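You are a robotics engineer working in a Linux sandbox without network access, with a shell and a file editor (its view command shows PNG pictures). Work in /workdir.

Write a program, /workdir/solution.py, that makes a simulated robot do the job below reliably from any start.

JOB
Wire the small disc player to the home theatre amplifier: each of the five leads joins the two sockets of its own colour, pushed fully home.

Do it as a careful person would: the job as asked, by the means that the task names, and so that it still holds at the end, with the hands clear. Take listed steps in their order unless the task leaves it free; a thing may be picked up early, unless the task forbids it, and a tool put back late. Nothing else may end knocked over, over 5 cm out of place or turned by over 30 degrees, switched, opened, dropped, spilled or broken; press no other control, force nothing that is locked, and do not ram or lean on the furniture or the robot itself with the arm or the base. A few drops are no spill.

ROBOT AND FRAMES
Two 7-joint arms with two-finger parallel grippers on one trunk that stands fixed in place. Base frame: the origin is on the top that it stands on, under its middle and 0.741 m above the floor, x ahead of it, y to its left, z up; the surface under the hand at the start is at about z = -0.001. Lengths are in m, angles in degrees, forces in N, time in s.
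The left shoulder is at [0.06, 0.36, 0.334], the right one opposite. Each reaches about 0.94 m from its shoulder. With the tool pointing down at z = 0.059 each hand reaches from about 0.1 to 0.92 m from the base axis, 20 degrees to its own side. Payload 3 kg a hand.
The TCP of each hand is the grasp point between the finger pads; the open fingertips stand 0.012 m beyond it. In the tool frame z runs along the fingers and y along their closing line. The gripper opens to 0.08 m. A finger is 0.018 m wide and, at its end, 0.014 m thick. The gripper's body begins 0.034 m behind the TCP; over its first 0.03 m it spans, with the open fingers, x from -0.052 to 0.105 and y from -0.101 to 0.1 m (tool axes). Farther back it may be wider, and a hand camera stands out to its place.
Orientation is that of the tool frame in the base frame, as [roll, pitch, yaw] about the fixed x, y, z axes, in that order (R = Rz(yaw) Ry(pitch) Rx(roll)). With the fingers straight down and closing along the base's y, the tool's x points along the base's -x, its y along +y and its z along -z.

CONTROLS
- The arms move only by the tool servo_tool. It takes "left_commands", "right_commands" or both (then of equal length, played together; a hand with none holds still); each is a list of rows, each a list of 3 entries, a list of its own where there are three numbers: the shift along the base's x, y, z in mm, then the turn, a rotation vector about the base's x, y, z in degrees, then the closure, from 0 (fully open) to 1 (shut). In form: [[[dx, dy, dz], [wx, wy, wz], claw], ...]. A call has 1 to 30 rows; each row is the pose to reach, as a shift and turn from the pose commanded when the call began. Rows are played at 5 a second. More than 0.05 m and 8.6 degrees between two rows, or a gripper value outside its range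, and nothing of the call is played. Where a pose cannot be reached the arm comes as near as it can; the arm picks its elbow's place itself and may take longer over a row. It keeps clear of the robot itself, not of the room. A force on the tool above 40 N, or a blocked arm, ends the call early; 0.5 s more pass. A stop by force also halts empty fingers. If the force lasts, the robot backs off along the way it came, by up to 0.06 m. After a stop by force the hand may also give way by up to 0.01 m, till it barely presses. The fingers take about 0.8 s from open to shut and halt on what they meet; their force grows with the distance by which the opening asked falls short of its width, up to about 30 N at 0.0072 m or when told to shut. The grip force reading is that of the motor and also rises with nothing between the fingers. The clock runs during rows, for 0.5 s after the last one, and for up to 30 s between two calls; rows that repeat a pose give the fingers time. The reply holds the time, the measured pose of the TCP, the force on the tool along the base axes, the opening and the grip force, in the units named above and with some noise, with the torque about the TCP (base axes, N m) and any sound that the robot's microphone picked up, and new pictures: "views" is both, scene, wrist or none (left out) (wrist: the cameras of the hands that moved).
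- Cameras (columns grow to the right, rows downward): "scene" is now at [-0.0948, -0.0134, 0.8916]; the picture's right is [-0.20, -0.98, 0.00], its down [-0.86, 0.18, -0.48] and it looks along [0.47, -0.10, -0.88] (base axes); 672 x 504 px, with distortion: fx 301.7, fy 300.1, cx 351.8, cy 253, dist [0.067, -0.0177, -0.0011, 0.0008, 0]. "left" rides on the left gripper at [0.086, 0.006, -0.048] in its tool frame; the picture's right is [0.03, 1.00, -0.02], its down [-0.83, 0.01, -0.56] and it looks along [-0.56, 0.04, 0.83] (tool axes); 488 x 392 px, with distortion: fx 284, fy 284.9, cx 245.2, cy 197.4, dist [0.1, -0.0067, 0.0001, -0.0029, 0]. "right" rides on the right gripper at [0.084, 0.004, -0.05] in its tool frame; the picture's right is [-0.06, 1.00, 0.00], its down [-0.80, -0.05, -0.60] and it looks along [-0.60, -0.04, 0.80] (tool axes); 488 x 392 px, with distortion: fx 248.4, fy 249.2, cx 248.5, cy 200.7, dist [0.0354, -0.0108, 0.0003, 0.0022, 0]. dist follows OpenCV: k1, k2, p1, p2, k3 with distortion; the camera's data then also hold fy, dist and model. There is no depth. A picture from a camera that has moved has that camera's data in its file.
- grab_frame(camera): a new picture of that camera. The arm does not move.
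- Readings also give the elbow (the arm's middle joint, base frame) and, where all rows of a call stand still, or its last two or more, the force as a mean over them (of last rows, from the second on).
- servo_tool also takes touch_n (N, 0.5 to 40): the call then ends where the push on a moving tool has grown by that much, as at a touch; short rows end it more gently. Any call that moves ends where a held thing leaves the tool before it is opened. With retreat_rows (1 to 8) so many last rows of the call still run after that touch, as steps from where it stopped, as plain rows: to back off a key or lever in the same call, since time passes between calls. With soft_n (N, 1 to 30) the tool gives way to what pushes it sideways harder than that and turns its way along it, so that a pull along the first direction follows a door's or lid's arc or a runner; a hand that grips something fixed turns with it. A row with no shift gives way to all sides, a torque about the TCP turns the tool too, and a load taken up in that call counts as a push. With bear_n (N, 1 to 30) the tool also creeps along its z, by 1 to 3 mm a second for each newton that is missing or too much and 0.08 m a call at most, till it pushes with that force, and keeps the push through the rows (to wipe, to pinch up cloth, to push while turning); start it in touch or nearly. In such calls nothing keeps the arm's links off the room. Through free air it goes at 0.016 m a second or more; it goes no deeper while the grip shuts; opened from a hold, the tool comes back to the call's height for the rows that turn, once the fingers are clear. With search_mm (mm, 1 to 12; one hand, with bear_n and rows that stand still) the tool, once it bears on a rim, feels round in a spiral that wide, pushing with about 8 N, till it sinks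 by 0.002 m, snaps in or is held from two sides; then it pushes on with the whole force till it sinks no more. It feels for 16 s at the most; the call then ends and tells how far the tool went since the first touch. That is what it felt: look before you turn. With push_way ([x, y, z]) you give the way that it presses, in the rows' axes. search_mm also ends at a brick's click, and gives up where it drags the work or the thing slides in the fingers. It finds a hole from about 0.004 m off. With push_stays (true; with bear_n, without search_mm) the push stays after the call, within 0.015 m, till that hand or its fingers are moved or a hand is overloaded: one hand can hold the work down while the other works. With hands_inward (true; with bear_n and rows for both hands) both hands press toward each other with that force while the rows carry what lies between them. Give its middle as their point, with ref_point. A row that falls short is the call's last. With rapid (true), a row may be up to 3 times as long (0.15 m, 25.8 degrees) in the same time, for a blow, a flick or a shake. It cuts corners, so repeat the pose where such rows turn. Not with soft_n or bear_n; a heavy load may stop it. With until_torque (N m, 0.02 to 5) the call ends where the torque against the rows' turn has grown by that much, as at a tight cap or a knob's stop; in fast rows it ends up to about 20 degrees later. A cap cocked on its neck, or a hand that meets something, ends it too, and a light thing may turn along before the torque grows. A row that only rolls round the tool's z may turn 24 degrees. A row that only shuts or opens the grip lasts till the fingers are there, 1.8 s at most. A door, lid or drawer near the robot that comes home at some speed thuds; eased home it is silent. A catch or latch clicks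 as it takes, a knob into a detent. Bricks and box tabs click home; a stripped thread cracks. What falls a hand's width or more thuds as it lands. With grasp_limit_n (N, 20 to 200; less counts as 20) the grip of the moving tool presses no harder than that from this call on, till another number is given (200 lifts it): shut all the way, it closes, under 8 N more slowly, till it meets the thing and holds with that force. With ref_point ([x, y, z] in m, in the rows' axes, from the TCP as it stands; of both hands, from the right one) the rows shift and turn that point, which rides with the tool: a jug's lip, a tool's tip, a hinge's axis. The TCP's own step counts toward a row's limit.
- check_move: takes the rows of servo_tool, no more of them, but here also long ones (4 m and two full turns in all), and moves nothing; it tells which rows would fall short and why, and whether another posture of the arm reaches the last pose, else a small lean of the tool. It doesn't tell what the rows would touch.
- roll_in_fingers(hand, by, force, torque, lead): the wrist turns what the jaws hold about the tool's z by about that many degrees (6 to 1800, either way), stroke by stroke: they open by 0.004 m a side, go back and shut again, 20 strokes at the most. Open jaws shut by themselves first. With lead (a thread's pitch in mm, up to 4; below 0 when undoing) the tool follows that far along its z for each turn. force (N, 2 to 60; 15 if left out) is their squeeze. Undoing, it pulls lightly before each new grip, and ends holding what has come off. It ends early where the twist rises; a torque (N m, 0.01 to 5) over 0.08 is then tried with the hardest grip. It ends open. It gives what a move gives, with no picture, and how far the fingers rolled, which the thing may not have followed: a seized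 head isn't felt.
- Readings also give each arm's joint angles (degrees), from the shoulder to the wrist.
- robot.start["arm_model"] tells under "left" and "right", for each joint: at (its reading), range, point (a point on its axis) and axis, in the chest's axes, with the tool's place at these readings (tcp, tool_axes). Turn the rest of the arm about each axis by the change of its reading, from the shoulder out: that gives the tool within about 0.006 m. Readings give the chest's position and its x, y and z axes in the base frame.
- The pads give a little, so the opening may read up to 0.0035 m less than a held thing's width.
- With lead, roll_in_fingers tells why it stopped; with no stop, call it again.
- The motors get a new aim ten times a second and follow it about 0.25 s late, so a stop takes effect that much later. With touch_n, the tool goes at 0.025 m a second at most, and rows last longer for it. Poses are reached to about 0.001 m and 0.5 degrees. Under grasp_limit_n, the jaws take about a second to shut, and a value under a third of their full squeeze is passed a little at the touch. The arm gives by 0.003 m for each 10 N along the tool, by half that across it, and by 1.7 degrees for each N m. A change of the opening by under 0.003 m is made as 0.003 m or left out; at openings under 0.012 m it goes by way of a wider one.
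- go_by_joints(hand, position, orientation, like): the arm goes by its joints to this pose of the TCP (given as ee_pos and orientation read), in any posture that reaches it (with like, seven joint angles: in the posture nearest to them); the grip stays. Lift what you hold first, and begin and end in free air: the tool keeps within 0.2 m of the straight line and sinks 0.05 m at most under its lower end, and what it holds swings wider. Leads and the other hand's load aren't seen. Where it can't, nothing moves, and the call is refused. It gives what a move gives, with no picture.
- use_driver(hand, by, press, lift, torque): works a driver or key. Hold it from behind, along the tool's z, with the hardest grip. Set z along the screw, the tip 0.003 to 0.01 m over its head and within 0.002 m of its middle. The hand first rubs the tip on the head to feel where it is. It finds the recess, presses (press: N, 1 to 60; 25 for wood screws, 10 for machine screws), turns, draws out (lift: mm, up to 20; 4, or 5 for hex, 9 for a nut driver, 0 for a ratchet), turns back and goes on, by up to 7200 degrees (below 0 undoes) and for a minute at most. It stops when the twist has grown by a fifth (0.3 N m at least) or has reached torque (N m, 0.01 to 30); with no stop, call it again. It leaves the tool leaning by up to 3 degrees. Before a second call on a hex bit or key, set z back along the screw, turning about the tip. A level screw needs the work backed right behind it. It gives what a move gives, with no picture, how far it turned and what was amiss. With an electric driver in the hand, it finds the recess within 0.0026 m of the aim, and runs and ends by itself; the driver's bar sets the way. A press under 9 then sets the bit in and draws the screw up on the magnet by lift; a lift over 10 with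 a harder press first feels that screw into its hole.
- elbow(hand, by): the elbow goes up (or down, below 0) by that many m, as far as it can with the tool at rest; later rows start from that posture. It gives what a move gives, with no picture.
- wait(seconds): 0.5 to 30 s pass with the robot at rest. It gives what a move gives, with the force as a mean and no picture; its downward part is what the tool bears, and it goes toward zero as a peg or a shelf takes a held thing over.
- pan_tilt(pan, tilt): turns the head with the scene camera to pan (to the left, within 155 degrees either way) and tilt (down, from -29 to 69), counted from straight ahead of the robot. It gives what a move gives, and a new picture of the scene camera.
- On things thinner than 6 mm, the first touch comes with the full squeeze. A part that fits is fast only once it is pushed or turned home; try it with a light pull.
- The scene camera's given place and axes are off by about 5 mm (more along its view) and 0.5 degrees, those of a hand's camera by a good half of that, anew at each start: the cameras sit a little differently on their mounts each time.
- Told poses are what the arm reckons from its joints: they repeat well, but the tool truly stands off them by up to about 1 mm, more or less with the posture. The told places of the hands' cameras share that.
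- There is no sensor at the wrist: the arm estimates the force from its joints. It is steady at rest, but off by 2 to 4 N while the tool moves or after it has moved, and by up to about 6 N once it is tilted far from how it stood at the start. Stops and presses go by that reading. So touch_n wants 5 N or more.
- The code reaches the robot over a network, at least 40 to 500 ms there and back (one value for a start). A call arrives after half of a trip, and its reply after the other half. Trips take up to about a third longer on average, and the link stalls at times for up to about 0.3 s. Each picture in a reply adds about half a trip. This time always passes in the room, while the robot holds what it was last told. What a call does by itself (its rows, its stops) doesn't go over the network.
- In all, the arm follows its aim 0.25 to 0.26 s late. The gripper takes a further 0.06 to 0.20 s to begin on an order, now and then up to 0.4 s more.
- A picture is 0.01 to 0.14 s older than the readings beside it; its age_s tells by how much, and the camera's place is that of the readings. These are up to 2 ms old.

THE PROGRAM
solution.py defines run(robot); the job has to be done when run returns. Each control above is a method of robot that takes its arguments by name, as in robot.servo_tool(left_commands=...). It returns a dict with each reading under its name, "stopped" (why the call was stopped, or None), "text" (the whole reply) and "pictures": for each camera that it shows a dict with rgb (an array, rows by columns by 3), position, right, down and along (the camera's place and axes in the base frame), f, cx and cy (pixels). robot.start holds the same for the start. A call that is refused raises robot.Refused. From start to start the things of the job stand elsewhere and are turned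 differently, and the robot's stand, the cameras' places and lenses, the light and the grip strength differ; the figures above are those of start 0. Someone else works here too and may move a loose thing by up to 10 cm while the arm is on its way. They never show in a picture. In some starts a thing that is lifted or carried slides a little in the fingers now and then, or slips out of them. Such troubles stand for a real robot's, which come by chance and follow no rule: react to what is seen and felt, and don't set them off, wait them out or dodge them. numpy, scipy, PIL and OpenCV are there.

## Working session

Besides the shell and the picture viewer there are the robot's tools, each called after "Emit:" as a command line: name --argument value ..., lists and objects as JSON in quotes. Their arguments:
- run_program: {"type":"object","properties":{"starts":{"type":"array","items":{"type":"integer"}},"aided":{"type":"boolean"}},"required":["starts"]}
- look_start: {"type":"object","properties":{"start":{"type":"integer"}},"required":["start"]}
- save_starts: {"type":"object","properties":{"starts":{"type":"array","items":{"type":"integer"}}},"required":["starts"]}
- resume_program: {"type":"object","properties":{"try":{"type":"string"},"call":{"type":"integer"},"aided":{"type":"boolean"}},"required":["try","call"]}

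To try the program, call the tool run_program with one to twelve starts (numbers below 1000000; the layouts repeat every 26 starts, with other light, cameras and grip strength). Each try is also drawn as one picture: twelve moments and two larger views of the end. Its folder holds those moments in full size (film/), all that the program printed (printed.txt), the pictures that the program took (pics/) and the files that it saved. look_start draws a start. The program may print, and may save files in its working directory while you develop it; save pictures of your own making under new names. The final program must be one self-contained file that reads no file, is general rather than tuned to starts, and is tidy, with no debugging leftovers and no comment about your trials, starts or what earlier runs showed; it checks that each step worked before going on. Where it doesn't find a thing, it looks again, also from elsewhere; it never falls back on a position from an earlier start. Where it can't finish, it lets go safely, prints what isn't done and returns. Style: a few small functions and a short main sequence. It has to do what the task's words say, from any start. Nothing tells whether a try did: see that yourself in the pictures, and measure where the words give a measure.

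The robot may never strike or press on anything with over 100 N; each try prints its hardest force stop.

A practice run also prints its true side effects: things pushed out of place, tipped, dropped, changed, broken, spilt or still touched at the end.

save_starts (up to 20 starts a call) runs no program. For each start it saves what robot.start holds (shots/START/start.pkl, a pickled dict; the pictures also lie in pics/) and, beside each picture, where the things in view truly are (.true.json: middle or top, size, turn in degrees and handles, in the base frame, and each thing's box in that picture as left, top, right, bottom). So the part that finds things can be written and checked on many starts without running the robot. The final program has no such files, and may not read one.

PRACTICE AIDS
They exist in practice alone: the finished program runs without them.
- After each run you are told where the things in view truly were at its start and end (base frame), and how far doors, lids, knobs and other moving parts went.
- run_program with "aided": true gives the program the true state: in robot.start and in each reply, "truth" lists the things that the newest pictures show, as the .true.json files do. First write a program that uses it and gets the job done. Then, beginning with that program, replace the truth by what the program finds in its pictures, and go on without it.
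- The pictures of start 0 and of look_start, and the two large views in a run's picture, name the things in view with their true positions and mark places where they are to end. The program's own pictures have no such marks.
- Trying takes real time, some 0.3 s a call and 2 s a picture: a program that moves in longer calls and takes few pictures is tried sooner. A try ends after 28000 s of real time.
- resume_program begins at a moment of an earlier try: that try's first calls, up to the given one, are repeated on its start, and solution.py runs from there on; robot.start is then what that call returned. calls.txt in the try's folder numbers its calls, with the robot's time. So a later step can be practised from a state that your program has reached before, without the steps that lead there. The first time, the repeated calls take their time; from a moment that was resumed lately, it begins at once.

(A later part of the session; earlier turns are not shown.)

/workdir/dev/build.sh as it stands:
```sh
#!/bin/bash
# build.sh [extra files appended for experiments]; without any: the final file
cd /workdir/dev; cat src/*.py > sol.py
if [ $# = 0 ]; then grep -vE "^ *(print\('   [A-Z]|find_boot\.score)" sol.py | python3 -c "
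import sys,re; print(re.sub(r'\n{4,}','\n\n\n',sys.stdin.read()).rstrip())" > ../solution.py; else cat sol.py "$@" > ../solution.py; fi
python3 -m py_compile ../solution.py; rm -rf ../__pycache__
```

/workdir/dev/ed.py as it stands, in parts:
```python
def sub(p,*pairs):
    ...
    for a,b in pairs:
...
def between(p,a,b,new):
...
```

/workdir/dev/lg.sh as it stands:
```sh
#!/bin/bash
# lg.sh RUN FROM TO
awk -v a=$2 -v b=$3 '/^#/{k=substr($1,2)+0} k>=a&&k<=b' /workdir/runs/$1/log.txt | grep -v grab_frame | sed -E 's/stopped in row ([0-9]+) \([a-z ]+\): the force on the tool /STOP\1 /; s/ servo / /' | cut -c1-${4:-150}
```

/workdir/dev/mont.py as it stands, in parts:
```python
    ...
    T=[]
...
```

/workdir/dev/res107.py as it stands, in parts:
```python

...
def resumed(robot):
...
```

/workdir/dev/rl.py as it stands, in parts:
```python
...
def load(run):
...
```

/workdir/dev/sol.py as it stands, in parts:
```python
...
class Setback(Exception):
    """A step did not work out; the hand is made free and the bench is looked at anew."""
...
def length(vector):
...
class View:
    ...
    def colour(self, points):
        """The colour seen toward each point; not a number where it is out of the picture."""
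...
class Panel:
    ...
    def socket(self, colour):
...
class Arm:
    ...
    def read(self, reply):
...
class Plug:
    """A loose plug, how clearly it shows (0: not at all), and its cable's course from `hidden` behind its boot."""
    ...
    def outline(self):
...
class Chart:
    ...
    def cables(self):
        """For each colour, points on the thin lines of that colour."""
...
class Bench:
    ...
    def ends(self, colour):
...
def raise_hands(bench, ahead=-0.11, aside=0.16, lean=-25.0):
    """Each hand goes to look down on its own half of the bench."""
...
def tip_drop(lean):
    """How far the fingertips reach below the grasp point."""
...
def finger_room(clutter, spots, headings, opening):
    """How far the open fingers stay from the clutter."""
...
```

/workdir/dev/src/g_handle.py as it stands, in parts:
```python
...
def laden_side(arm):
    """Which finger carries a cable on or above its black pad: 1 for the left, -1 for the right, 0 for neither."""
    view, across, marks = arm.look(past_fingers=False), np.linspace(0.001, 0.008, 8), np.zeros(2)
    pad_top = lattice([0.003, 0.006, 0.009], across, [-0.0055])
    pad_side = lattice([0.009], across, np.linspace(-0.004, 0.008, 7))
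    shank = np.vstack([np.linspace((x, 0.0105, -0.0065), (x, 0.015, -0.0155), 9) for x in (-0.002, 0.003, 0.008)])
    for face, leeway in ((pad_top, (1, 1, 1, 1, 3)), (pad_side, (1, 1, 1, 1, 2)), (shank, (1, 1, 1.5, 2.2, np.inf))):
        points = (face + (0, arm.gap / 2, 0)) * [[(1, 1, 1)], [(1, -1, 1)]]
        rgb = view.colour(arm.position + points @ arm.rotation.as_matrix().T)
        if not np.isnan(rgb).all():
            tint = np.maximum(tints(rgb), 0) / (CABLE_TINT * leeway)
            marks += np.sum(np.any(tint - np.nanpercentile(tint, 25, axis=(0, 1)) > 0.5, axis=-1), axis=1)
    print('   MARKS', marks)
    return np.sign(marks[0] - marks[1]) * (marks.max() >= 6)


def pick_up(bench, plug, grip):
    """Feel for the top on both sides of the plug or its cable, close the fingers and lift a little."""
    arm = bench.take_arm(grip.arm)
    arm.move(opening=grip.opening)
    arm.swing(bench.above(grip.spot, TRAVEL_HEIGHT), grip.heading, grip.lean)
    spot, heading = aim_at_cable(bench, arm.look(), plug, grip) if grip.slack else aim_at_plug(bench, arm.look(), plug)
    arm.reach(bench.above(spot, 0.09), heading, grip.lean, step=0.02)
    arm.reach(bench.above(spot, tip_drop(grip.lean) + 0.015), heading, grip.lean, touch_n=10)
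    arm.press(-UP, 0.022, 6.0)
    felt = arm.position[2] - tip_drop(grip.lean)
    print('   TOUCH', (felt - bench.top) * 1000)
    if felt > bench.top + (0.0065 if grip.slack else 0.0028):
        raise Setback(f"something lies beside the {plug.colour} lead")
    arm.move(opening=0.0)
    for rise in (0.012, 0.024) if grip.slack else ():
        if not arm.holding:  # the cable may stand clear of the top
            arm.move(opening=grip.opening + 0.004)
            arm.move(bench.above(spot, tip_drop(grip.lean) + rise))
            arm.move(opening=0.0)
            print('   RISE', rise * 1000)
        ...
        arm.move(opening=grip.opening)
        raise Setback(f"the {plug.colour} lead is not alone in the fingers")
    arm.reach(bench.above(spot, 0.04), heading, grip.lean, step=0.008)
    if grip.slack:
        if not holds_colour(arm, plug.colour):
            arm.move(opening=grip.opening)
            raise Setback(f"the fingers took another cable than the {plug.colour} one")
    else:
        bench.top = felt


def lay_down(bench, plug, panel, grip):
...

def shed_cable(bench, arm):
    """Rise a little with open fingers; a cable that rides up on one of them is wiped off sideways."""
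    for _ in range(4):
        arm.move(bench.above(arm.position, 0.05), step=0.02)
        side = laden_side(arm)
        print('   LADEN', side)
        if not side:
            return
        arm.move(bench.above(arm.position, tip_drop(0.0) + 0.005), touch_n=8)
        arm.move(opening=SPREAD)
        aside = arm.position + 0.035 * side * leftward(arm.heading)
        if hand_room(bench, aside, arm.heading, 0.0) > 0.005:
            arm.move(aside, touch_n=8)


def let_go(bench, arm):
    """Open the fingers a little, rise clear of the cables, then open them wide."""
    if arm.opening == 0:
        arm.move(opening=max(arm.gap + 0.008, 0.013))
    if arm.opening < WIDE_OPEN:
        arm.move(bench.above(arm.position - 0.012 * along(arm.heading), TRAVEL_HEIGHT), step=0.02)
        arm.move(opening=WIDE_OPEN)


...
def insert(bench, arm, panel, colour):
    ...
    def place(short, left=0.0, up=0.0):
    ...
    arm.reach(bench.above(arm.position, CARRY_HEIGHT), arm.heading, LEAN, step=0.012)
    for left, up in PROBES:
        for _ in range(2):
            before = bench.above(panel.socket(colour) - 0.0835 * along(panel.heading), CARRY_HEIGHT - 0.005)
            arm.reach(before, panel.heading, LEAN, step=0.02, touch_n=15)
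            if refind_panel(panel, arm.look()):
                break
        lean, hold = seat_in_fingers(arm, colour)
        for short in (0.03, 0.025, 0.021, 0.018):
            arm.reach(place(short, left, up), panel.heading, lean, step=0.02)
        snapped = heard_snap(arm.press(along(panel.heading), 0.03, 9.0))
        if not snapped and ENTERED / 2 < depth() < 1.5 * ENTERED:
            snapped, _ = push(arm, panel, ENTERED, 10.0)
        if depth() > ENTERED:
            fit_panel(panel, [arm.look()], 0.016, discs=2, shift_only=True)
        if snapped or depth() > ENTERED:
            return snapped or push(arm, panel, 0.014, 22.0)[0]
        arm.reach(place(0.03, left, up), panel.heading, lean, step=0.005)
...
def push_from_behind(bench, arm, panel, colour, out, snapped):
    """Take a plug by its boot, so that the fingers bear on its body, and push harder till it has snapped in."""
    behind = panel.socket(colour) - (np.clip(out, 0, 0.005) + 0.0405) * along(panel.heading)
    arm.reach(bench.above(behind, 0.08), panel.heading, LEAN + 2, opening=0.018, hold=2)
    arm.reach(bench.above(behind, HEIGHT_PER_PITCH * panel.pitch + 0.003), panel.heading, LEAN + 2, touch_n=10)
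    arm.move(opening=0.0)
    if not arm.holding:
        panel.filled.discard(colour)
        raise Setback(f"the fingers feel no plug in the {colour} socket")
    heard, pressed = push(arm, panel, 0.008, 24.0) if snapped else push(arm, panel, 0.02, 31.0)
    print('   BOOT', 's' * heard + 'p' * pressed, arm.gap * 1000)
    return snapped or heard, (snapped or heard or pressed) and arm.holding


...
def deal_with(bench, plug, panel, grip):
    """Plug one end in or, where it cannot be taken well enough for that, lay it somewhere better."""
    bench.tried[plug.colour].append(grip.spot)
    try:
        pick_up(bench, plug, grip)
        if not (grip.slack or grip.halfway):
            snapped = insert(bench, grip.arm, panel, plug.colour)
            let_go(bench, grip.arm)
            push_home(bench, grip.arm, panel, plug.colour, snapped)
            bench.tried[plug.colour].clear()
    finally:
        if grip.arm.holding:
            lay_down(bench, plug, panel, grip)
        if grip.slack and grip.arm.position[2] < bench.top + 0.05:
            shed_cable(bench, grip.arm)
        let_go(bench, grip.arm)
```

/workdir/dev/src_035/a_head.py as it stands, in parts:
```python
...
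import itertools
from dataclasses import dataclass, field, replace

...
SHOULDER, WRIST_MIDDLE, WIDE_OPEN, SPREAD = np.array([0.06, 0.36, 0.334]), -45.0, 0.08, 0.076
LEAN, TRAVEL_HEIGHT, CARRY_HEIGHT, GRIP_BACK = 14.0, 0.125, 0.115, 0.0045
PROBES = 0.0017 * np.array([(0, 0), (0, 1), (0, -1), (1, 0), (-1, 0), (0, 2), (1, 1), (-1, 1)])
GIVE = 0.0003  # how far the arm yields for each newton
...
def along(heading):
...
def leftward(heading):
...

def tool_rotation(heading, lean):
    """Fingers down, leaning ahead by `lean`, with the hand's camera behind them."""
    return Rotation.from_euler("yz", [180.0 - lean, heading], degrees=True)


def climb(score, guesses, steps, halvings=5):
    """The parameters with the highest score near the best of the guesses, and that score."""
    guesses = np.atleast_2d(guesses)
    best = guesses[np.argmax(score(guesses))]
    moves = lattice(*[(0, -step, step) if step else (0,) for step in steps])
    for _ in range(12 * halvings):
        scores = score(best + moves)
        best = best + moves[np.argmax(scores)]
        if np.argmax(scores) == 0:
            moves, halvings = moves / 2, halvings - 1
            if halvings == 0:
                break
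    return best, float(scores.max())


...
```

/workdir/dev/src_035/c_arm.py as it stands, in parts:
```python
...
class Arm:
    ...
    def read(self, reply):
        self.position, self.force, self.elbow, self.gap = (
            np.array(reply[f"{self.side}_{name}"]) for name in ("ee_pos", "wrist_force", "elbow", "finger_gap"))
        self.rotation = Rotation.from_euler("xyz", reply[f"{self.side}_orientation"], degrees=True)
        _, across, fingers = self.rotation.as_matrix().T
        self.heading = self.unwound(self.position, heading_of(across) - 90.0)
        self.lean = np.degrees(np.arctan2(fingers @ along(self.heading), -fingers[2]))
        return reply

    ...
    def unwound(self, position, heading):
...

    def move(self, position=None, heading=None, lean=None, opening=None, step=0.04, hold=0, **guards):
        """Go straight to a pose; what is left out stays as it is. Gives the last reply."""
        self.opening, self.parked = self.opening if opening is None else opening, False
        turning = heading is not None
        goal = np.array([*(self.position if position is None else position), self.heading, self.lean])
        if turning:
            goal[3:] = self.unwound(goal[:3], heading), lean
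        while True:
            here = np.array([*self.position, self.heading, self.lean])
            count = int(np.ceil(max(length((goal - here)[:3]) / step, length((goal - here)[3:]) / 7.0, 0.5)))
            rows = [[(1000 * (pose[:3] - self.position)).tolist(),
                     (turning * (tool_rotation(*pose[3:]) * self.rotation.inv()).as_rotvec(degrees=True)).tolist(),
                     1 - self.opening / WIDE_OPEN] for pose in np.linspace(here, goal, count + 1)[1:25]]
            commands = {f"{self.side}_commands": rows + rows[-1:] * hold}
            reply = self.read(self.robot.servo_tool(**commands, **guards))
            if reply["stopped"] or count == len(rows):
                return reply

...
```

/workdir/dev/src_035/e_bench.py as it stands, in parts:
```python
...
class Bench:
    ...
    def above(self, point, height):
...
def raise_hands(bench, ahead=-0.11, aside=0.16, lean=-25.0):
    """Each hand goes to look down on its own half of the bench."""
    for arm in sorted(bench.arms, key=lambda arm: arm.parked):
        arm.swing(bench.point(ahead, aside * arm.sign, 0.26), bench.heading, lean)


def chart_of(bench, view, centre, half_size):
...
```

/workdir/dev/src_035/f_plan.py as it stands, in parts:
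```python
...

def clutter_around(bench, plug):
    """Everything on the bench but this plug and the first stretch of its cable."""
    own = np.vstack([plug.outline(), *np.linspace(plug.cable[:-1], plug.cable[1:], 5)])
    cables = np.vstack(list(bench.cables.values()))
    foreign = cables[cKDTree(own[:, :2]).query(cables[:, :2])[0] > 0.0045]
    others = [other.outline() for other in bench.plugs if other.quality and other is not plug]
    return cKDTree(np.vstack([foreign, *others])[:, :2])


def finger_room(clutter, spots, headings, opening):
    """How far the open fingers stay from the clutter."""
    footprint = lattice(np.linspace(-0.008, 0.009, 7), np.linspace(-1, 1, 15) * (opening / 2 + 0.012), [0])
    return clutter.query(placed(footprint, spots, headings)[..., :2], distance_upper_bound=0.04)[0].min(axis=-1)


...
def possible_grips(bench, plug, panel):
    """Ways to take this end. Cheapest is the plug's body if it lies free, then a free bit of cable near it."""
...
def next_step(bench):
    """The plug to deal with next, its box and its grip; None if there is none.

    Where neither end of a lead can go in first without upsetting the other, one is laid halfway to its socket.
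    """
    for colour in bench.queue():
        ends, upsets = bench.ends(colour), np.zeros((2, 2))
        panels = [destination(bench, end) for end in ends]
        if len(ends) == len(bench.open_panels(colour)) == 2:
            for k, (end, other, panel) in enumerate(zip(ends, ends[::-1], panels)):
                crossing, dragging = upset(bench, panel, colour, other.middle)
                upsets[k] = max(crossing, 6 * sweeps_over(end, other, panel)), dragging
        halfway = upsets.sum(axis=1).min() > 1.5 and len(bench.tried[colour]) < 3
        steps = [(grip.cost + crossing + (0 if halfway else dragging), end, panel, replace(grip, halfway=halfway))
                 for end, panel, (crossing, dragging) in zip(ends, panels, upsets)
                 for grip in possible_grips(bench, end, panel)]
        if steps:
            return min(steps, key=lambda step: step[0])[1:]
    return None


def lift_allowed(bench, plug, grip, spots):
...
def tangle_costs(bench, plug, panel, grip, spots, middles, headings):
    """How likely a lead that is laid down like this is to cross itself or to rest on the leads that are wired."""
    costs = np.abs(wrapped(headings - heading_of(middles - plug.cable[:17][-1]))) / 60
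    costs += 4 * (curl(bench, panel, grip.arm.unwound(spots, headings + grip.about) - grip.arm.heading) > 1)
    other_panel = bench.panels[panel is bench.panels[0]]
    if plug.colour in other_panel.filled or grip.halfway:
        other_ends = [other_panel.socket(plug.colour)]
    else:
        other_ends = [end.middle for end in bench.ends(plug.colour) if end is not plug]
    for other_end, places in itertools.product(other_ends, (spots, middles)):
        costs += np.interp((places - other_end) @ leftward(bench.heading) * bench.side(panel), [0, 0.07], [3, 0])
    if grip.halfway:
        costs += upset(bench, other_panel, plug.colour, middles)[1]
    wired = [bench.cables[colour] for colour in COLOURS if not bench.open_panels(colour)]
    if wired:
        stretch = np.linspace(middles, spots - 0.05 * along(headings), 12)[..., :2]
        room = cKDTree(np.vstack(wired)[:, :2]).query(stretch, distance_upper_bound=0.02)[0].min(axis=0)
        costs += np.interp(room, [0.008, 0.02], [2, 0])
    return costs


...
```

View /workdir/dev/m.png

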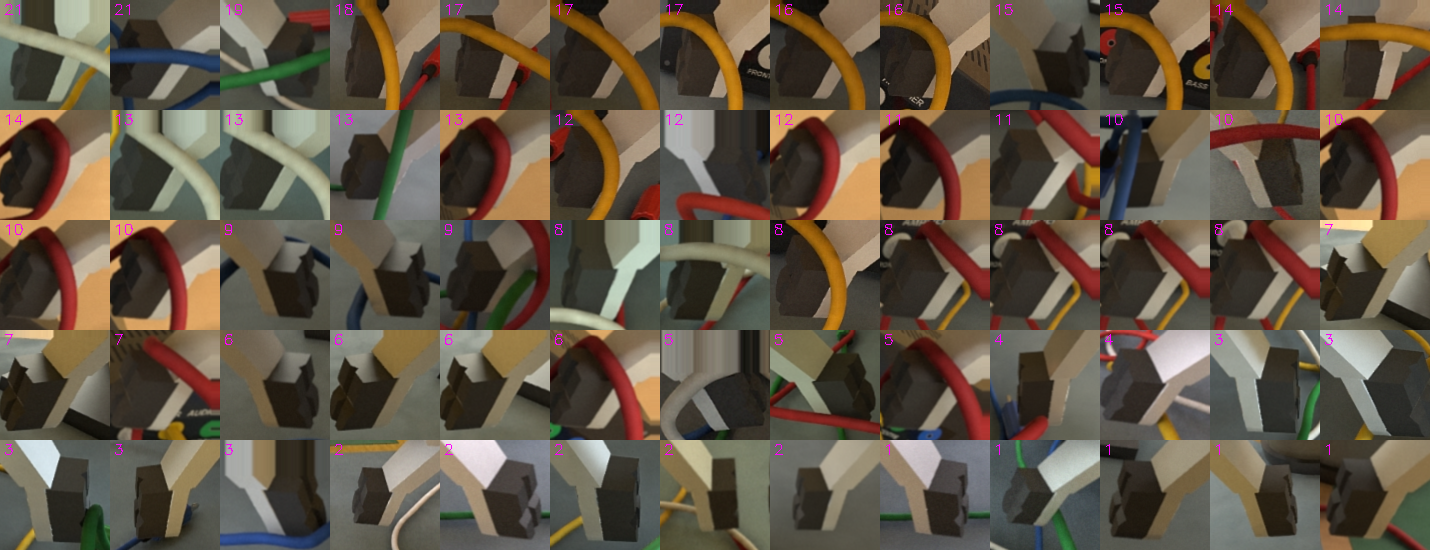

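```bash
cd /workdir/dev; python3 - <<'E'
from ed import *
between('src/a_head.py','def tool_rotation','def climb','''def tool_rotation(heading, lean, bank=0.0):
    """Fingers down with the hand's camera behind them, leaning ahead by `lean`, the left one raised by `bank`."""
    return Rotation.from_euler("yxz", [180.0 - lean, bank, heading], degrees=True)


''')
sub('src/c_arm.py',
("""        self.lean = np.degrees(np.arctan2(fingers @ along(self.heading), -fingers[2]))
""","""        self.lean, self.bank = np.degrees(np.arcsin([fingers @ along(self.heading), across[2]]))
"""),
("lean=None, opening=None, step","lean=None, bank=0.0, opening=None, step"),
("else position), self.heading, self.lean])","else position), self.heading, self.lean, self.bank])"),
("self.unwound(goal[:3], heading), lean\n","self.unwound(goal[:3], heading), lean, bank\n"),
("here = np.array([*self.position, self.heading, self.lean])","here = np.array([*self.position, self.heading, self.lean, self.bank])"))
sub('src/e_bench.py',
("""    for arm in sorted(bench.arms, key=lambda arm: arm.parked):
""","""    for arm in sorted(bench.arms, key=lambda arm: arm.parked):
        if arm.position[2] < bench.top + 0.2:
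            arm.move(bench.above(arm.position, LOOKOUT_HEIGHT))
"""),("aside * arm.sign, 0.26)","aside * arm.sign, LOOKOUT_HEIGHT)"))
sub('src/a_head.py',("LEAN, TRAVEL_HEIGHT, CARRY_HEIGHT, GRIP_BACK = 14.0, 0.125, 0.115, 0.0045\n","CARRY_HEIGHT, TRAVEL_HEIGHT, LOOKOUT_HEIGHT = 0.115, 0.125, 0.26\nLEAN, GRIP_BACK = 14.0, 0.0045\n"))
between('src/g_handle.py','def shed_cable','def let_go','''def shed_cable(bench, arm):
    """Rise slowly from among the cables. One that rides up on a finger is tipped off it sideways."""
    arm.move(bench.above(arm.position, 0.06), touch_n=8)
    side = laden_side(arm)
    arm.move(bench.above(arm.position, TRAVEL_HEIGHT), touch_n=8)
    side, spot, heading = laden_side(arm) or side, arm.position, arm.heading
    bank = np.interp(spot[2] - bench.top, [0.02, 0.095], [20, 65])
    for reach in (0.06, 0.1, 0.14):
        print('   LADEN', side)
        if not side:
            return
        arm.move(spot + side * reach * leftward(heading), heading, 0.0, side * bank, SPREAD, hold=4, touch_n=10)
        arm.move(arm.position, heading, 0.0, opening=0.045, touch_n=15)
        side = laden_side(arm)


''')
sub('src/g_handle.py',("marks.max() >= 6","marks.max() >= 5"),
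("        if grip.slack and grip.arm.position[2] < bench.top + 0.05:","        if grip.arm.position[2] < bench.top + 0.045:"),
("""    arm.reach(bench.above(spot, 0.09), heading, grip.lean, step=0.02)
    arm.reach(bench.above(spot, tip_drop(grip.lean) + 0.015), heading, grip.lean, touch_n=10)
""","""    for height in (0.09, tip_drop(grip.lean) + 0.015):
        arm.reach(bench.above(spot, height), heading, grip.lean, touch_n=10)
"""),
("""        for short in (0.03, 0.025, 0.021, 0.018):
""","""        arm.reach(place(0.03, left, up), panel.heading, lean, touch_n=15)
        for short in (0.025, 0.021, 0.018):
"""),
("LEAN + 2, opening=0.018, hold=2)","LEAN + 2, opening=0.018, hold=2, touch_n=15)"))
E
./build.sh dbg2.py dbg.py; cat t10.py sc.sh; grep -E '====|LAY|Look' ../runs/035_start107/log.txt | head -30
```

```text
# t10.py run k,k,..: redo the survey+plan offline for logged surveys, drawing cable points
import sys,rl,cv2,numpy as np,time
import sol; from sol import *
from mont import mont
sol.raise_hands=lambda b,*a:None
ims=[];lab=[]
for arg in sys.argv[1:]:
  run,ks=arg.split(':'); L=rl.load(run); rob=rl.Fake(L); b=Bench(rob)
  notes=[(k,x[3]) for k,x in enumerate(L) if x[0]=='note']
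  G=[];prev=-99
  for k,x in enumerate(L):
    if x[0]=='grab_frame' and 'survey' in x[3]:
        if k-prev>5 or len(G[-1])==6: G.append([])
        G[-1].append(k); prev=k
  for cyc in map(int,ks.split(',')):
    g=G[cyc]; k=g[1]
    N=next((x for j,x in notes if k<j<g[-1]+3),None)
    if N is None:
        N=[x for j,x in notes if j<k][-1]; f=N['panels'][0]['filled']|N['panels'][1]['filled']
        for p in N['panels']: p['filled']=f
    b.panels=[Panel(**p) for p in N['panels']]; b.top=N['top']; b.tried={c:[] for c in COLOURS}
    for a,kk in zip(b.arms,(g[::2],g[1::2])):
        def look(a=a,kk=[kk[0]]+kk+kk[-1:]*3): rob.k=kk.pop(0)-2; return Arm.look(a)
        a.look=look
    V=[a.look() for a in b.arms]
    t=time.time(); survey(b); t1=time.time(); st=next_step(b); t2=time.time()
    if st is None: print(run,cyc,'NO STEP'); continue
    st[2].arm.position=st[2].spot; st[2].arm.heading=st[2].arm.unwound(st[2].spot,st[2].heading); k=cyc
    cell=0.0014; c=b.point(0,0,AXIS_HEIGHT); A=np.arange(0.02,-0.34,-cell); B=np.arange(0.37,-0.37,-cell)
    g=placed(lattice(A,B,[0]),c,b.heading).reshape(len(A),len(B),3)
    i=[np.nan_to_num(v.colour(g)) for v in V]; i[0][:,len(B)//2:]=i[1][:,len(B)//2:]; im=np.ascontiguousarray((i[0]*0.7).astype(np.uint8)[:,:,::-1])
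    px=lambda P:np.round(np.stack([(0.37-(P-c)@leftward(b.heading))/cell,(0.02-(P-c)@along(b.heading))/cell],-1)).astype(np.int32)
    for col,bgr in zip(COLOURS,((0,0,255),(0,255,0),(255,120,0),(0,255,255),(255,255,255))):
      for x,y in px(b.cables[col]):
        if 0<=y<im.shape[0] and 0<=x<im.shape[1]: im[y:y+2,x:x+2]=bgr
    for p in b.plugs:
        cv2.polylines(im,[px(p.cable)],False,(0,0,0),1)
        cv2.putText(im,"PA"[destination(b,p) is b.panels[1]],tuple(map(int,px(p.middle+0.03*along(p.heading)))),0,0.4,(255,255,255)); gr=min(possible_grips(b,p,destination(b,p)),key=lambda g:g.cost,default=None)
        if gr is None: continue
        w=gr.opening/2+0.012
        cv2.polylines(im,[px(placed(np.array([[-.008,-w,0],[.01,-w,0],[.01,w,0],[-.008,w,0]]),gr.spot,gr.heading))],True,(255,255,0) if gr.cost<5.5 else (255,0,255),1+(p is st[0]))
        gr=st[2]
        if (gr.slack or gr.halfway) and p is st[0]:
            s,h=free_place(b,p,st[1],gr); cv2.arrowedLine(im,tuple(map(int,px(s))),tuple(map(int,px(s+min(gr.slack,MOST_SLACK)*along(h)))),(0,128,255),2)
    ims.append(im); lab.append(f'{run[9:]}:{k}'); print(lab[-1],st[0].colour,round(st[2].cost,1),st[2].halfway,st[2].arm.side,st[2].about,'%.0f+%.0fs'%(t1-t,t2-t1),end=' | ')
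mont(ims,3,'m.png',lab)
#!/bin/bash
# compact summary
./sm.sh "$@" | sed -E 's/ q[0-9.]+//g; s/ LADEN 0//g; s/ [aOS]-?[0-9.]+\+?//g; s/ T-?[01]\.[0-9]//; s/ G(9|10)\.[0-9]//; s/ G[12]\.[0-9]//; s/ D-?[0-3]\.[0-9]//g; s/ BOOT s? ?[0-9.]+/ B/g; s/ \| ?/ /; s/the (red|green|blue|white|yellow) //; s/is not where it was seen/notseen/; s/lead is not alone in the fingers/notalone/; s/the (left|right) hand did not get where it was sent/notsent/; s/something lies beside lead/beside/; s/the fingers took another cable than one/another/; s/ONone/O?/g' | paste -sd';' | sed 's/== 0/\n== 0/g'
  ==== yellow A right at d0.070 s-0.042 h25 q1.30 slack 0.000 cost 0.7
Looking again: the right hand did not get where it was sent.
  ==== yellow P right at d0.093 s0.011 h24 q1.34 slack 0.000 cost 0.9
  ==== yellow A right at d0.055 s-0.040 h15 q1.32 slack 0.042 cost 2.9
   LAY [ 0.429  -0.3042 -0.0085] 36.51437499999999
  ==== yellow A right at d0.096 s-0.161 h-46 q1.29 slack 0.000 cost 0.7
  ==== white P right at d0.064 s0.139 h-2 q1.26 slack 0.000 cost 0.7
  ==== white A left at d0.074 s0.077 h-6 q1.19 slack 0.042 cost 2.9
   LAY [ 0.2742 -0.0578 -0.0087] 35.02125
  ==== white A right at d0.082 s0.135 h2 q1.18 slack 0.000 cost 0.7
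  ==== red P left at d0.037 s-0.138 h-9 q1.23 slack 0.232 cost 6.0HALF
Looking again: the red lead is not alone in the fingers.
  ==== red A right at d0.135 s-0.208 h-48 q1.28 slack 0.000 cost 0.8HALF
   LAY [ 0.3767 -0.2052 -0.0089] 34.93562499999997
  ==== red A right at d0.114 s-0.046 h39 q1.17 slack 0.000 cost 0.8
   LAY [ 0.4958 -0.3237 -0.0084] 34.87499999999997
Looking again: the red plug does not find its socket.
  ==== red A right at d0.092 s-0.212 h-21 q1.26 slack 0.000 cost 0.6
  ==== red P left at d0.127 s-0.108 h-44 q0.00 slack 0.212 cost 5.5
   LAY [ 0.3019 -0.2025 -0.0088] 34.92874999999995
  ==== red P left at d0.154 s0.104 h-103 q0.95 slack 0.000 cost 5.8
Looking again: the red plug is not where it was seen.
  ==== blue P right at d0.013 s-0.316 h-10 q1.18 slack 0.072 cost 3.2HALF
Looking again: the right hand did not get where it was sent.
  ==== blue P right at d-0.004 s-0.312 h-14 q1.03 slack 0.132 cost 4.3HALF
   LAY [ 0.3979 -0.4486 -0.0088] 107.65062499999996
  ==== blue P right at d0.154 s-0.185 h96 q1.18 slack 0.000 cost 0.9HALF
   LAY [ 0.3773 -0.4089 -0.0085] 107.67187499999997
  ==== blue A right at d0.168 s-0.267 h102 q1.20 slack 0.000 cost 0.8
Looking again: the right arm was stopped on its way.
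```

```bash
cd /workdir/dev; python3 t10.py 035_start107:7,8,9,10,11,13
```

```text
107:7 red 5.9 True left 0 1+0s | 107:8 red 3.8 True left 0 2+0s | 107:9 red 5.8 False left 0 1+0s | 107:10 red 3.3 True left 0 1+0s | 107:11 red 5.4 False left 0 1+0s | 107:13 blue 3.3 True right 0 1+0s | 
```

View /workdir/dev/m.png

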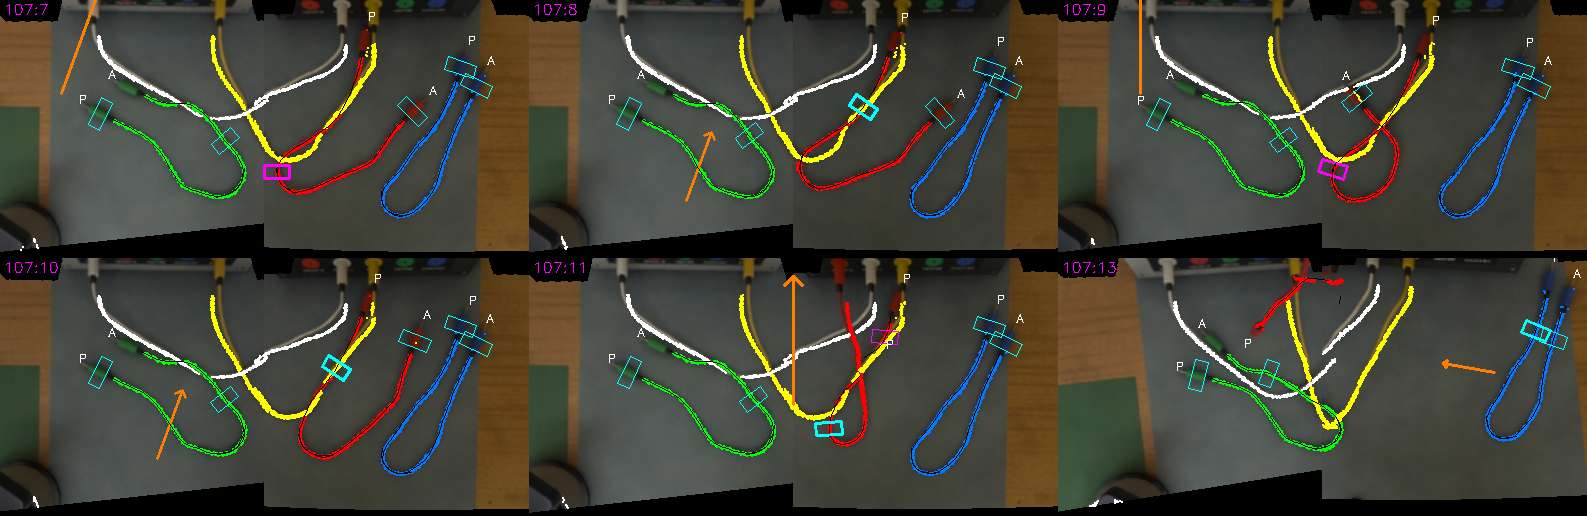

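```bash
cd /workdir/dev; python3 - <<'E'
from ed import *
sub('src/f_plan.py',
("""        halfway = upsets.sum(axis=1).min() > 1.5 and len(bench.tried[colour]) < 3
        steps = [(grip.cost + crossing + (0 if halfway else dragging), end, panel, replace(grip, halfway=halfway))
                 for end, panel, (crossing, dragging) in zip(ends, panels, upsets)
                 for grip in possible_grips(bench, end, panel)]
        if steps:
            return min(steps, key=lambda step: step[0])[1:]
""","""        halfway = upsets.sum(axis=1).min() > 1.5
        steps = [(grip.cost + crossing + (crossing if halfway else dragging), end, panel, grip)
                 for end, panel, (crossing, dragging) in zip(ends, panels, upsets)
                 for grip in possible_grips(bench, end, panel)]
        if steps:
            _, end, panel, grip = min(steps, key=lambda step: step[0])
            grip.halfway = halfway and (grip.slack > 0 or len(bench.tried[colour]) < 4)
            return end, panel, grip
"""),
("""    if plug.colour in other_panel.filled or grip.halfway:
        other_ends = [other_panel.socket(plug.colour)]
    else:
        other_ends = [end.middle for end in bench.ends(plug.colour) if end is not plug]
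""","""    other_ends = [end.middle for end in bench.ends(plug.colour) if end is not plug]
    if plug.colour in other_panel.filled:
        other_ends = [other_panel.socket(plug.colour)]
    elif grip.halfway:
        other_ends.append(other_panel.socket(plug.colour))
"""))
sub('src/a_head.py',("dataclass, field, replace","dataclass, field"))
E
grep -n "replace(" src/*.py; ./build.sh dbg2.py dbg.py; ./sc.sh 035_start111 035_start113
```

```text
== 035_start111;;0 yel P r d13 s2 h26 c0.6 ;1 yel A r d9 s-4 h46 c0.7 ;2 whi P l d8 s14 h1 c0.6 !! plug notseen.;3 whi A r d9 s8 h0 c0.6 ;4 whi P r d8 s14 h39 c0.6 B;5 red P l d8 s-13 h-16 c0.5HALF LAY TAUT;6 red P l d9 s-10 h-11 TUG9 c3.8HALF LAY;7 red P l d20 s2 h-5 c0.6 ;8 red A l d9 s-13 h-11 c0.6 T11.0 !! beside.;9 red A l d9 s-14 h-19 TUG17 c4.7 LAY;10 red A l d13 s-8 h-52 TUG12 c4.5 LAY;11 red A l d20 s-7 h-60 TUG11 c4.8 LAY;12 red A l d18 s2 h-29 TUG9 c5.4 LAY;13 red A l d25 s0 h-39 TUG10 c6.0 LAY;14 blu P l d17 s-6 h-73 TUG6 c2.7 LAY;15 blu A r d19 s13 h57 c0.8 ;16 blu P l d11 s-9 h24 TUG6 c3.2 LAY;17 blu P l d13 s-14 h-2 c0.7 ;18 gre A r d13 s20 h11 TUG10 c3.2HALF LAY;19 gre P r d18 s22 h34 c0.6 ;20 gre A l d17 s0 h-17 c0.6 ;21 red A r d14 s3 h130 TUG4 c11.8 T7.5 !! beside.;22 red A r d14 s2 h141 TUG13 c12.8 RISE 12.0 LAY LADEN -1 LADEN -1;23 red A r d6 s3 h129 TUG21 c10.0 T4.0 RISE 12.0 RISE 24.0 G0.0 !! notalone.;24 red A l d13 s-3 h-134 c5.6 T3.5 !! beside.;25 red A l d13 s-3 h-134 c10.6 T3.7 !! beside.;26 red A l d13 s-3 h-132 c15.6 T3.4 !! beside.;27 red A r d13 s-3 h-132 TUG4 c16.1 T7.0 !! beside.;28 red A l d2 s3 h48 TUG23 c17.4 T6.3 RISE 12.0 RISE 24.0 G0.0 !! notalone.;29 red A l d13 s-3 h-106 TUG5 c15.3 T9.8 !! beside.;30 red A r d2 s1 h18 TUG20 c13.2 LAY;31 red A l d14 s13 h-27 c5.8 B;==== inspect BOOT p 6.2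 BOOT p 2.0 BOOT p 2.0 All ten plugs are home.;
== 035_start113;;0 yel P r d9 s2 h38 c0.7 B;1 yel A r d4 s-2 h37 TUG6 c2.8 LAY LADEN -1 LADEN -1 LADEN -1;2 yel A r d3 s-7 h18 TUG5 c3.3 LAY LADEN -1 LADEN -1 LADEN -1;3 yel A l d4 s-4 h61 TUG21 c5.6 LAY;4 yel A r d3 s-0 h28 TUG5 c4.3 LAY LADEN -1 LADEN -1 LADEN -1 LADEN -1;5 yel A l d6 s-6 h94 TUG13 c5.5 LAY;6 yel A l d13 s-12 h-9 c0.6 ;7 whi P r d8 s12 h7 TUG13 c3.7 LAY;8 whi P r d12 s21 h9 TUG5 c3.3 LAY;9 whi P r d18 s26 h68 c0.7 ;10 whi A l d8 s12 h5 c0.6 ;11 red A l d8 s-22 h-32 TUG6 c3.2 LAY;12 red A l d7 s-1 h7 c0.6 ;13 red P l d9 s0 h-28 TUG8 c3.1 RISE 12.0 LAY;14 red P r d15 s17 h46 c0.7 B;15 blu P r d12 s-20 h-73 TUG25 c6.1HALF LAY;16 blu A l d12 s-18 h-38 c0.6 ;17 blu P l d16 s-5 h-110 c0.8 T2.9 !! beside.;18 blu P r d16 s-5 h-108 TUG13 c3.9 LAY REFUSED go_by_joints it found no way there; nothing moved;19 blu P r d13 s-5 h-74 TUG11 c4.3 LAY;20 blu P r d17 s3 h41 c0.7 ;21 gre A l d8 s22 h-7 c0.7HALF LAY;22 gre P l d8 s28 h29 c0.7 ;23 gre A l d22 s-2 h-80 c0.7 ;==== inspect All ten plugs are home.
```

```bash
cd /workdir/dev; python3 t10.py 035_start111:5,6,7,8,9,10,11,12,13
```

```text
111:5 red 0.5 True left 0.0 1+0s | 111:6 red 3.3 True left 0 1+0s | 111:7 red 0.6 False left 0.0 1+0s | 111:8 red 0.6 False left 0.0 1+0s | 111:9 red 0.6 False left 0.0 2+0s | 111:10 red 3.5 False left 0 2+0s | 111:11 red 3.3 False left 0 1+0s | 111:12 red 3.4 False left 0 1+0s | 111:13 red 3.4 False left 0 2+0s | 
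```

View /workdir/dev/m.png

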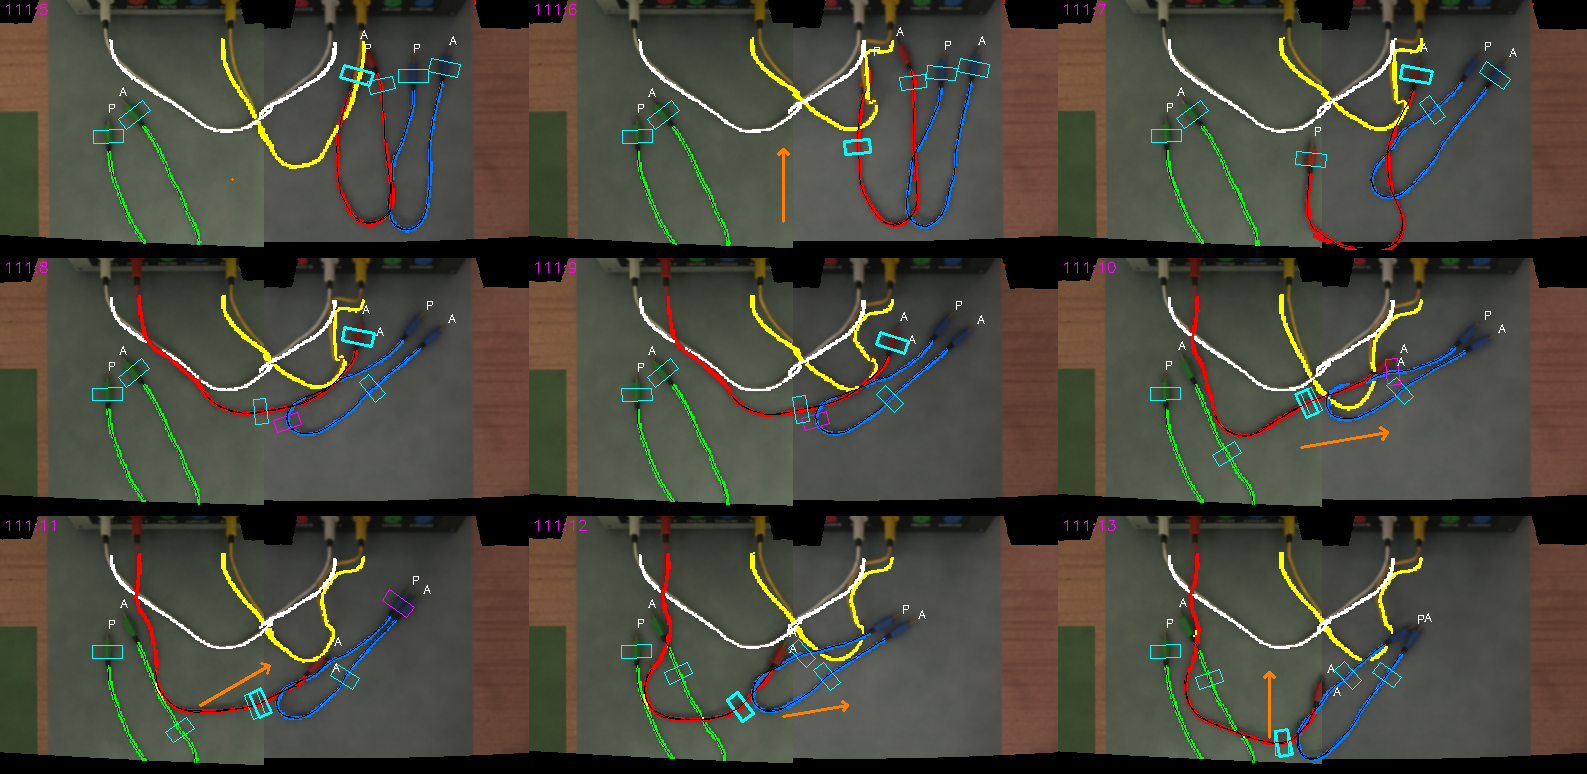

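```bash
cd /workdir/dev; cat > t36.py <<'E'
import pickle,glob,numpy as np,collections
from sol import *
C=collections.Counter(); n=0; out=[]
for f in sorted(glob.glob('../runs/03[1245]*/log.pkl')):
    L=pickle.load(open(f,'rb')); N=[x[3] for x in L if x[0]=='note']
    for j,s in enumerate(N):
        g=s['grip']
        if g['slack']: continue
        p=min((Plug(**q) for q in s['plugs'] if q['quality']),key=lambda q:length(q.middle-g['spot'])); n+=1
        for c,pts in s['cables'].items():
            if c==p.colour or not len(pts): continue
            r=finger_room(cKDTree(pts[:,:2]),g['spot'],g['heading'],0.018)
            if r<0.0028 and g['cost']<5: C[p.colour,c]+=1; out.append(f"{f[8:11]}.{f[17:-8]}:{j} {p.colour[0]}/{c[0]}")
print(n,C); print(out)
E
python3 t36.py
```

```text
501 Counter({('red', 'yellow'): 10, ('white', 'blue'): 4, ('green', 'yellow'): 2, ('white', 'yellow'): 1, ('green', 'white'): 1, ('white', 'green'): 1, ('green', 'red'): 1, ('yellow', 'white'): 1, ('yellow', 'red'): 1, ('blue', 'yellow'): 1})
['031.27:9 r/y', '031.29:6 r/y', '031.34:12 r/y', '032.40:7 w/y', '032.41:7 w/b', '032.41:8 w/b', '032.41:11 w/b', '032.41:12 w/b', '032.49:8 r/y', '032.49:9 r/y', '032.50:8 r/y', '032.60:12 g/w', '034.104:3 w/g', '034.104:21 g/y', '034.39:18 g/r', '034.39:18 g/y', '034.45:3 y/w', '034.94:1 y/r', '035.105:6 r/y', '035.107:9 r/y', '035.110:7 r/y', '035.111:5 r/y', '035.113:17 b/y']
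```

```bash
cd /workdir/dev; for x in 031.27:9 031.29:6 031.34:12 032.40:7 032.41:7 032.41:8 032.41:11 032.49:8 032.49:9 032.50:8 032.60:12 034.104:3 034.104:21 034.39:18 034.45:3 034.94:1 035.105:6 035.107:9 035.110:7; do r=${x%%.*}; s=${x#*.}; k=${s#*:}; s=${s%:*}; echo -n "$x "; ./sc.sh ${r}_start$s | tr ';' '\n' | grep -E "^$k " | cut -d' ' -f2,3,8-; done
```

```text
031.27:9 red P c0.7 
031.29:6 red P c0.9 !! notsent.
031.34:12 red A c0.7 !! notsent.
032.40:7 whi A c0.6 
032.41:7 whi A c0.6 !! plug notseen.
032.41:8 whi A c0.9 !! plug notseen.
032.41:11 whi A c0.6 !! plug notseen.
032.49:8 red A c0.5 D8.5 B
032.49:9 red P c0.7 
032.50:8 red A c0.7 
032.60:12 gre A c0.9 !! notsent.
034.104:3 whi P c0.6 D4.5 D4.0 B
034.104:21 gre P c0.6 D19.5 LAY !! plug sits askew in the fingers.
034.39:18 gre A c0.6HALF !! plug notseen.
034.45:3 yel P c0.6 B
034.94:1 yel A c0.7 
035.105:6 red A c0.5 BOOT p 6.2 B
035.107:9 red A c0.8 D5.5 D5.0 D5.0 D5.5 D5.5 D4.5 D4.5 D4.5 LAY !! plug does not find its socket.
035.110:7 red P c0.7 
```

```bash
cd /workdir/dev; cat > t36.py <<'E'
import pickle,glob,numpy as np,collections,subprocess
from sol import *
n=0; out=[]
for f in sorted(glob.glob('../runs/03[1245]*/log.pkl')):
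    L=pickle.load(open(f,'rb')); N=[x[3] for x in L if x[0]=='note']; T=[t for t in open(f[:-3]+'txt').read().split('  ==== ')[1:] if not t.startswith('inspect')]
    for j,s in enumerate(N):
        g=s['grip']
        if not g['slack']: continue
        col=T[j].split()[0]; n+=1
        cs=[c[0] for c,pts in s['cables'].items() if c not in(col,'white') and len(pts) and finger_room(cKDTree(pts[:,:2]),g['spot'],g['heading'],0.012)<0.0028]
        if cs and g['cost']<6.5: out.append(f"{f[8:11]}.{f[17:-8]}:{j} {col[0]}/{''.join(cs)} {'BAD' if 'Looking' in T[j] else 'TAUT' if 'TAUT' in T[j] else ''}")
print(n); print(out)
E
python3 t36.py
```

```text
384
['031.29:5 r/y TAUT', '031.38:4 r/y BAD', '031.78:6 w/y TAUT', '031.78:10 w/y TAUT', '032.41:9 w/b BAD', '032.41:10 w/b BAD', '034.104:2 w/y ', '035.110:6 r/y TAUT']
```

```bash
cd /workdir/dev; python3 - <<'E'
from ed import *
between('src/f_plan.py','def clutter_around','def finger_room','''def clutter_around(bench, plug):
    """Everything on the bench but this plug and the first stretch of its cable, whose glints pass for white."""
    own = cKDTree(np.vstack([plug.outline(), *np.linspace(plug.cable[:-1], plug.cable[1:], 5)])[:, :2])
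    cables = [points[own.query(points[:, :2])[0] > 0.0045] if colour in (plug.colour, "white") else points
              for colour, points in bench.cables.items()]
    others = [other.outline() for other in bench.plugs if other.quality and other is not plug]
    return cKDTree(np.vstack(cables + others)[:, :2])


''')
sub('src/g_handle.py',("    if felt > bench.top + (0.0065 if grip.slack else 0.0028):","    if felt > bench.top + 0.0065:"),
("""    else:
        bench.top = felt
""","""    elif felt > bench.top + 0.0028:
        raise Setback(f"the {plug.colour} plug was taken too high up")
    else:
        bench.top = felt
"""))
E
cat > x13.py <<'E'
def run(robot):
    b=resumed(robot); arm=min(b.arms,key=lambda a:a.position[2]); arm.opening=float(arm.gap)
    shed_cable(b,arm); let_go(b,arm); raise_hands(b)
E
./build.sh res107.py x13.py dbg2.py dbg.py
```

```text
(no output)
```

Emit:
resume_program --try "035_start107" --call 556

```text
start 107: the program ran to its end; ended at 928 s after 17 calls; force stops 0; side effects: none; picture: runs/043_start107/film.png
truly, at the start (base frame, m): green signal lead middle [0.204, -0.106, -0.003]; green signal plug middle [0.209, 0.017, -0.002], turned 177.0 degrees; green signal plug middle [0.255, 0.016, -0.002], turned 149.0 degrees; white signal lead middle [0.231, -0.128, -0.003]; white signal plug middle [0.321, -0.026, -0.002], turned 124.0 degrees; white signal plug middle [0.35, -0.076, -0.002], turned 121.0 degrees; yellow signal lead middle [0.319, -0.268, -0.004]; yellow signal plug middle [0.364, -0.143, -0.002], turned 148.0 degrees; yellow signal plug middle [0.414, -0.174, -0.002], turned 148.0 degrees; red signal lead middle [0.347, -0.286, 0.0]; red signal plug middle [0.487, -0.208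, -0.002], turned 105.0 degrees; red signal plug middle [0.454, -0.332, -0.002], turned 104.0 degrees; blue signal lead middle [0.425, -0.396, -0.005]; blue signal plug middle [0.555, -0.36, -0.002], turned 108.0 degrees; blue signal plug middle [0.549, -0.394, -0.002], turned 99.0 degrees; home theatre amplifier middle [0.612, -0.167, 0.041], turned -54.0 degrees
truly, at the end (base frame, m): green signal lead middle [0.244, -0.109, -0.002]; green signal plug middle [0.209, 0.016, -0.002], turned -165.0 degrees; green signal plug middle [0.263, 0.014, -0.002], turned -173.0 degrees; white signal lead middle [0.337, -0.102, 0.012]; white signal plug middle [0.317, 0.089, 0.033], turned 125.0 degrees; white signal plug middle [0.504, -0.198, 0.033], turned 126.0 degrees; yellow signal lead middle [0.37, -0.194, 0.008]; yellow signal plug middle [0.406, -0.041, 0.033], turned 125.0 degrees; yellow signal plug middle [0.527, -0.229, 0.033], turned 126.0 degrees; red signal lead middle [0.358, -0.24, 0.01]; red signal plug middle [0.462, -0.277, -0.002], turned 69.0 degrees; red signal plug middle [0.481, -0.166, 0.033], turned 126.0 degrees; blue signal lead middle [0.425, -0.396, -0.005]; blue signal plug middle [0.555, -0.36, -0.002], turned 108.0 degrees; blue signal plug middle [0.549, -0.394, -0.002], turned 99.0 degrees; home theatre amplifier middle [0.612, -0.167, 0.041], turned -54.0 degrees
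```

```bash
cd /workdir/dev; ./lg.sh 043_start107 0 40 130; ./build.sh dbg2.py dbg.py
```

```text
#0  start r t904.4 p[0.5804, -0.2584, 0.5839] o[-179.5, 75.0, -168.4] F[-0.7, 1.3, 1.9] g0.0798  
#3 shed_cable l t907.4 p[0.3019, -0.2029, 0.0515] o[180.0, 0.1, -145.2] F[-0.9, 1.5, 0.4] g0.0757  
#4 shed_cable/laden_side/look l t908.3 p[0.302, -0.2028, 0.0512] o[180.0, 0.1, -145.2] F[-0.9, 1.6, 0.4] g0.0757  
   MARKS [ 0. 23.]
#6 shed_cable l t911.9 p[0.3018, -0.203, 0.1157] o[180.0, 0.1, -145.2] F[-0.6, 2.0, -1.1] g0.0757  
#7 shed_cable/laden_side/look l t912.8 p[0.3019, -0.2031, 0.1156] o[180.0, 0.1, -145.2] F[-0.6, 2.0, -1.1] g0.0757  
   MARKS [ 0. 11.]
   LADEN -1.0
#9 shed_cable l t915.9 p[0.3284, -0.2414, 0.1157] o[-129.6, 0.0, -144.9] F[0.0, 2.0, 1.5] g0.0757  
#10 shed_cable l t918.2 p[0.3289, -0.2419, 0.1162] o[-179.8, -0.2, -145.6] F[-1.8, -0.1, 0.0] g0.0447  
#11 shed_cable/laden_side/look l t919.1 p[0.3285, -0.2418, 0.1161] o[-179.8, -0.2, -145.6] F[-2.1, 0.4, -0.4] g0.0447  
   MARKS [0. 0.]
   LADEN 0.0
#13 let_go l t920.3 p[0.3193, -0.2482, 0.1159] o[-179.8, -0.1, -145.5] F[-3.0, 2.3, -0.1] g0.0447  
#14 let_go l t921.6 p[0.3191, -0.2481, 0.1157] o[-179.8, -0.2, -145.6] F[-3.1, 2.4, -0.1] g0.0796  
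#15 raise_hands l t923.1 p[0.3183, -0.2483, 0.2362] o[-179.8, -0.2, -145.6] F[-0.6, 1.0, -1.0] g0.0796  
#16 raise_hands/swing go_by l t925.3 p[0.2712, -0.0282, 0.2511] o[-179.7, -25.0, -145.2] F[0.2, 0.0, -0.2] g0.0796  
#17 raise_hands/swing go_by r t928.2 p[0.4553, -0.2911, 0.2519] o[-179.7, -24.7, -145.4] F[0.0, 1.2, -1.5] g0.0798  
```

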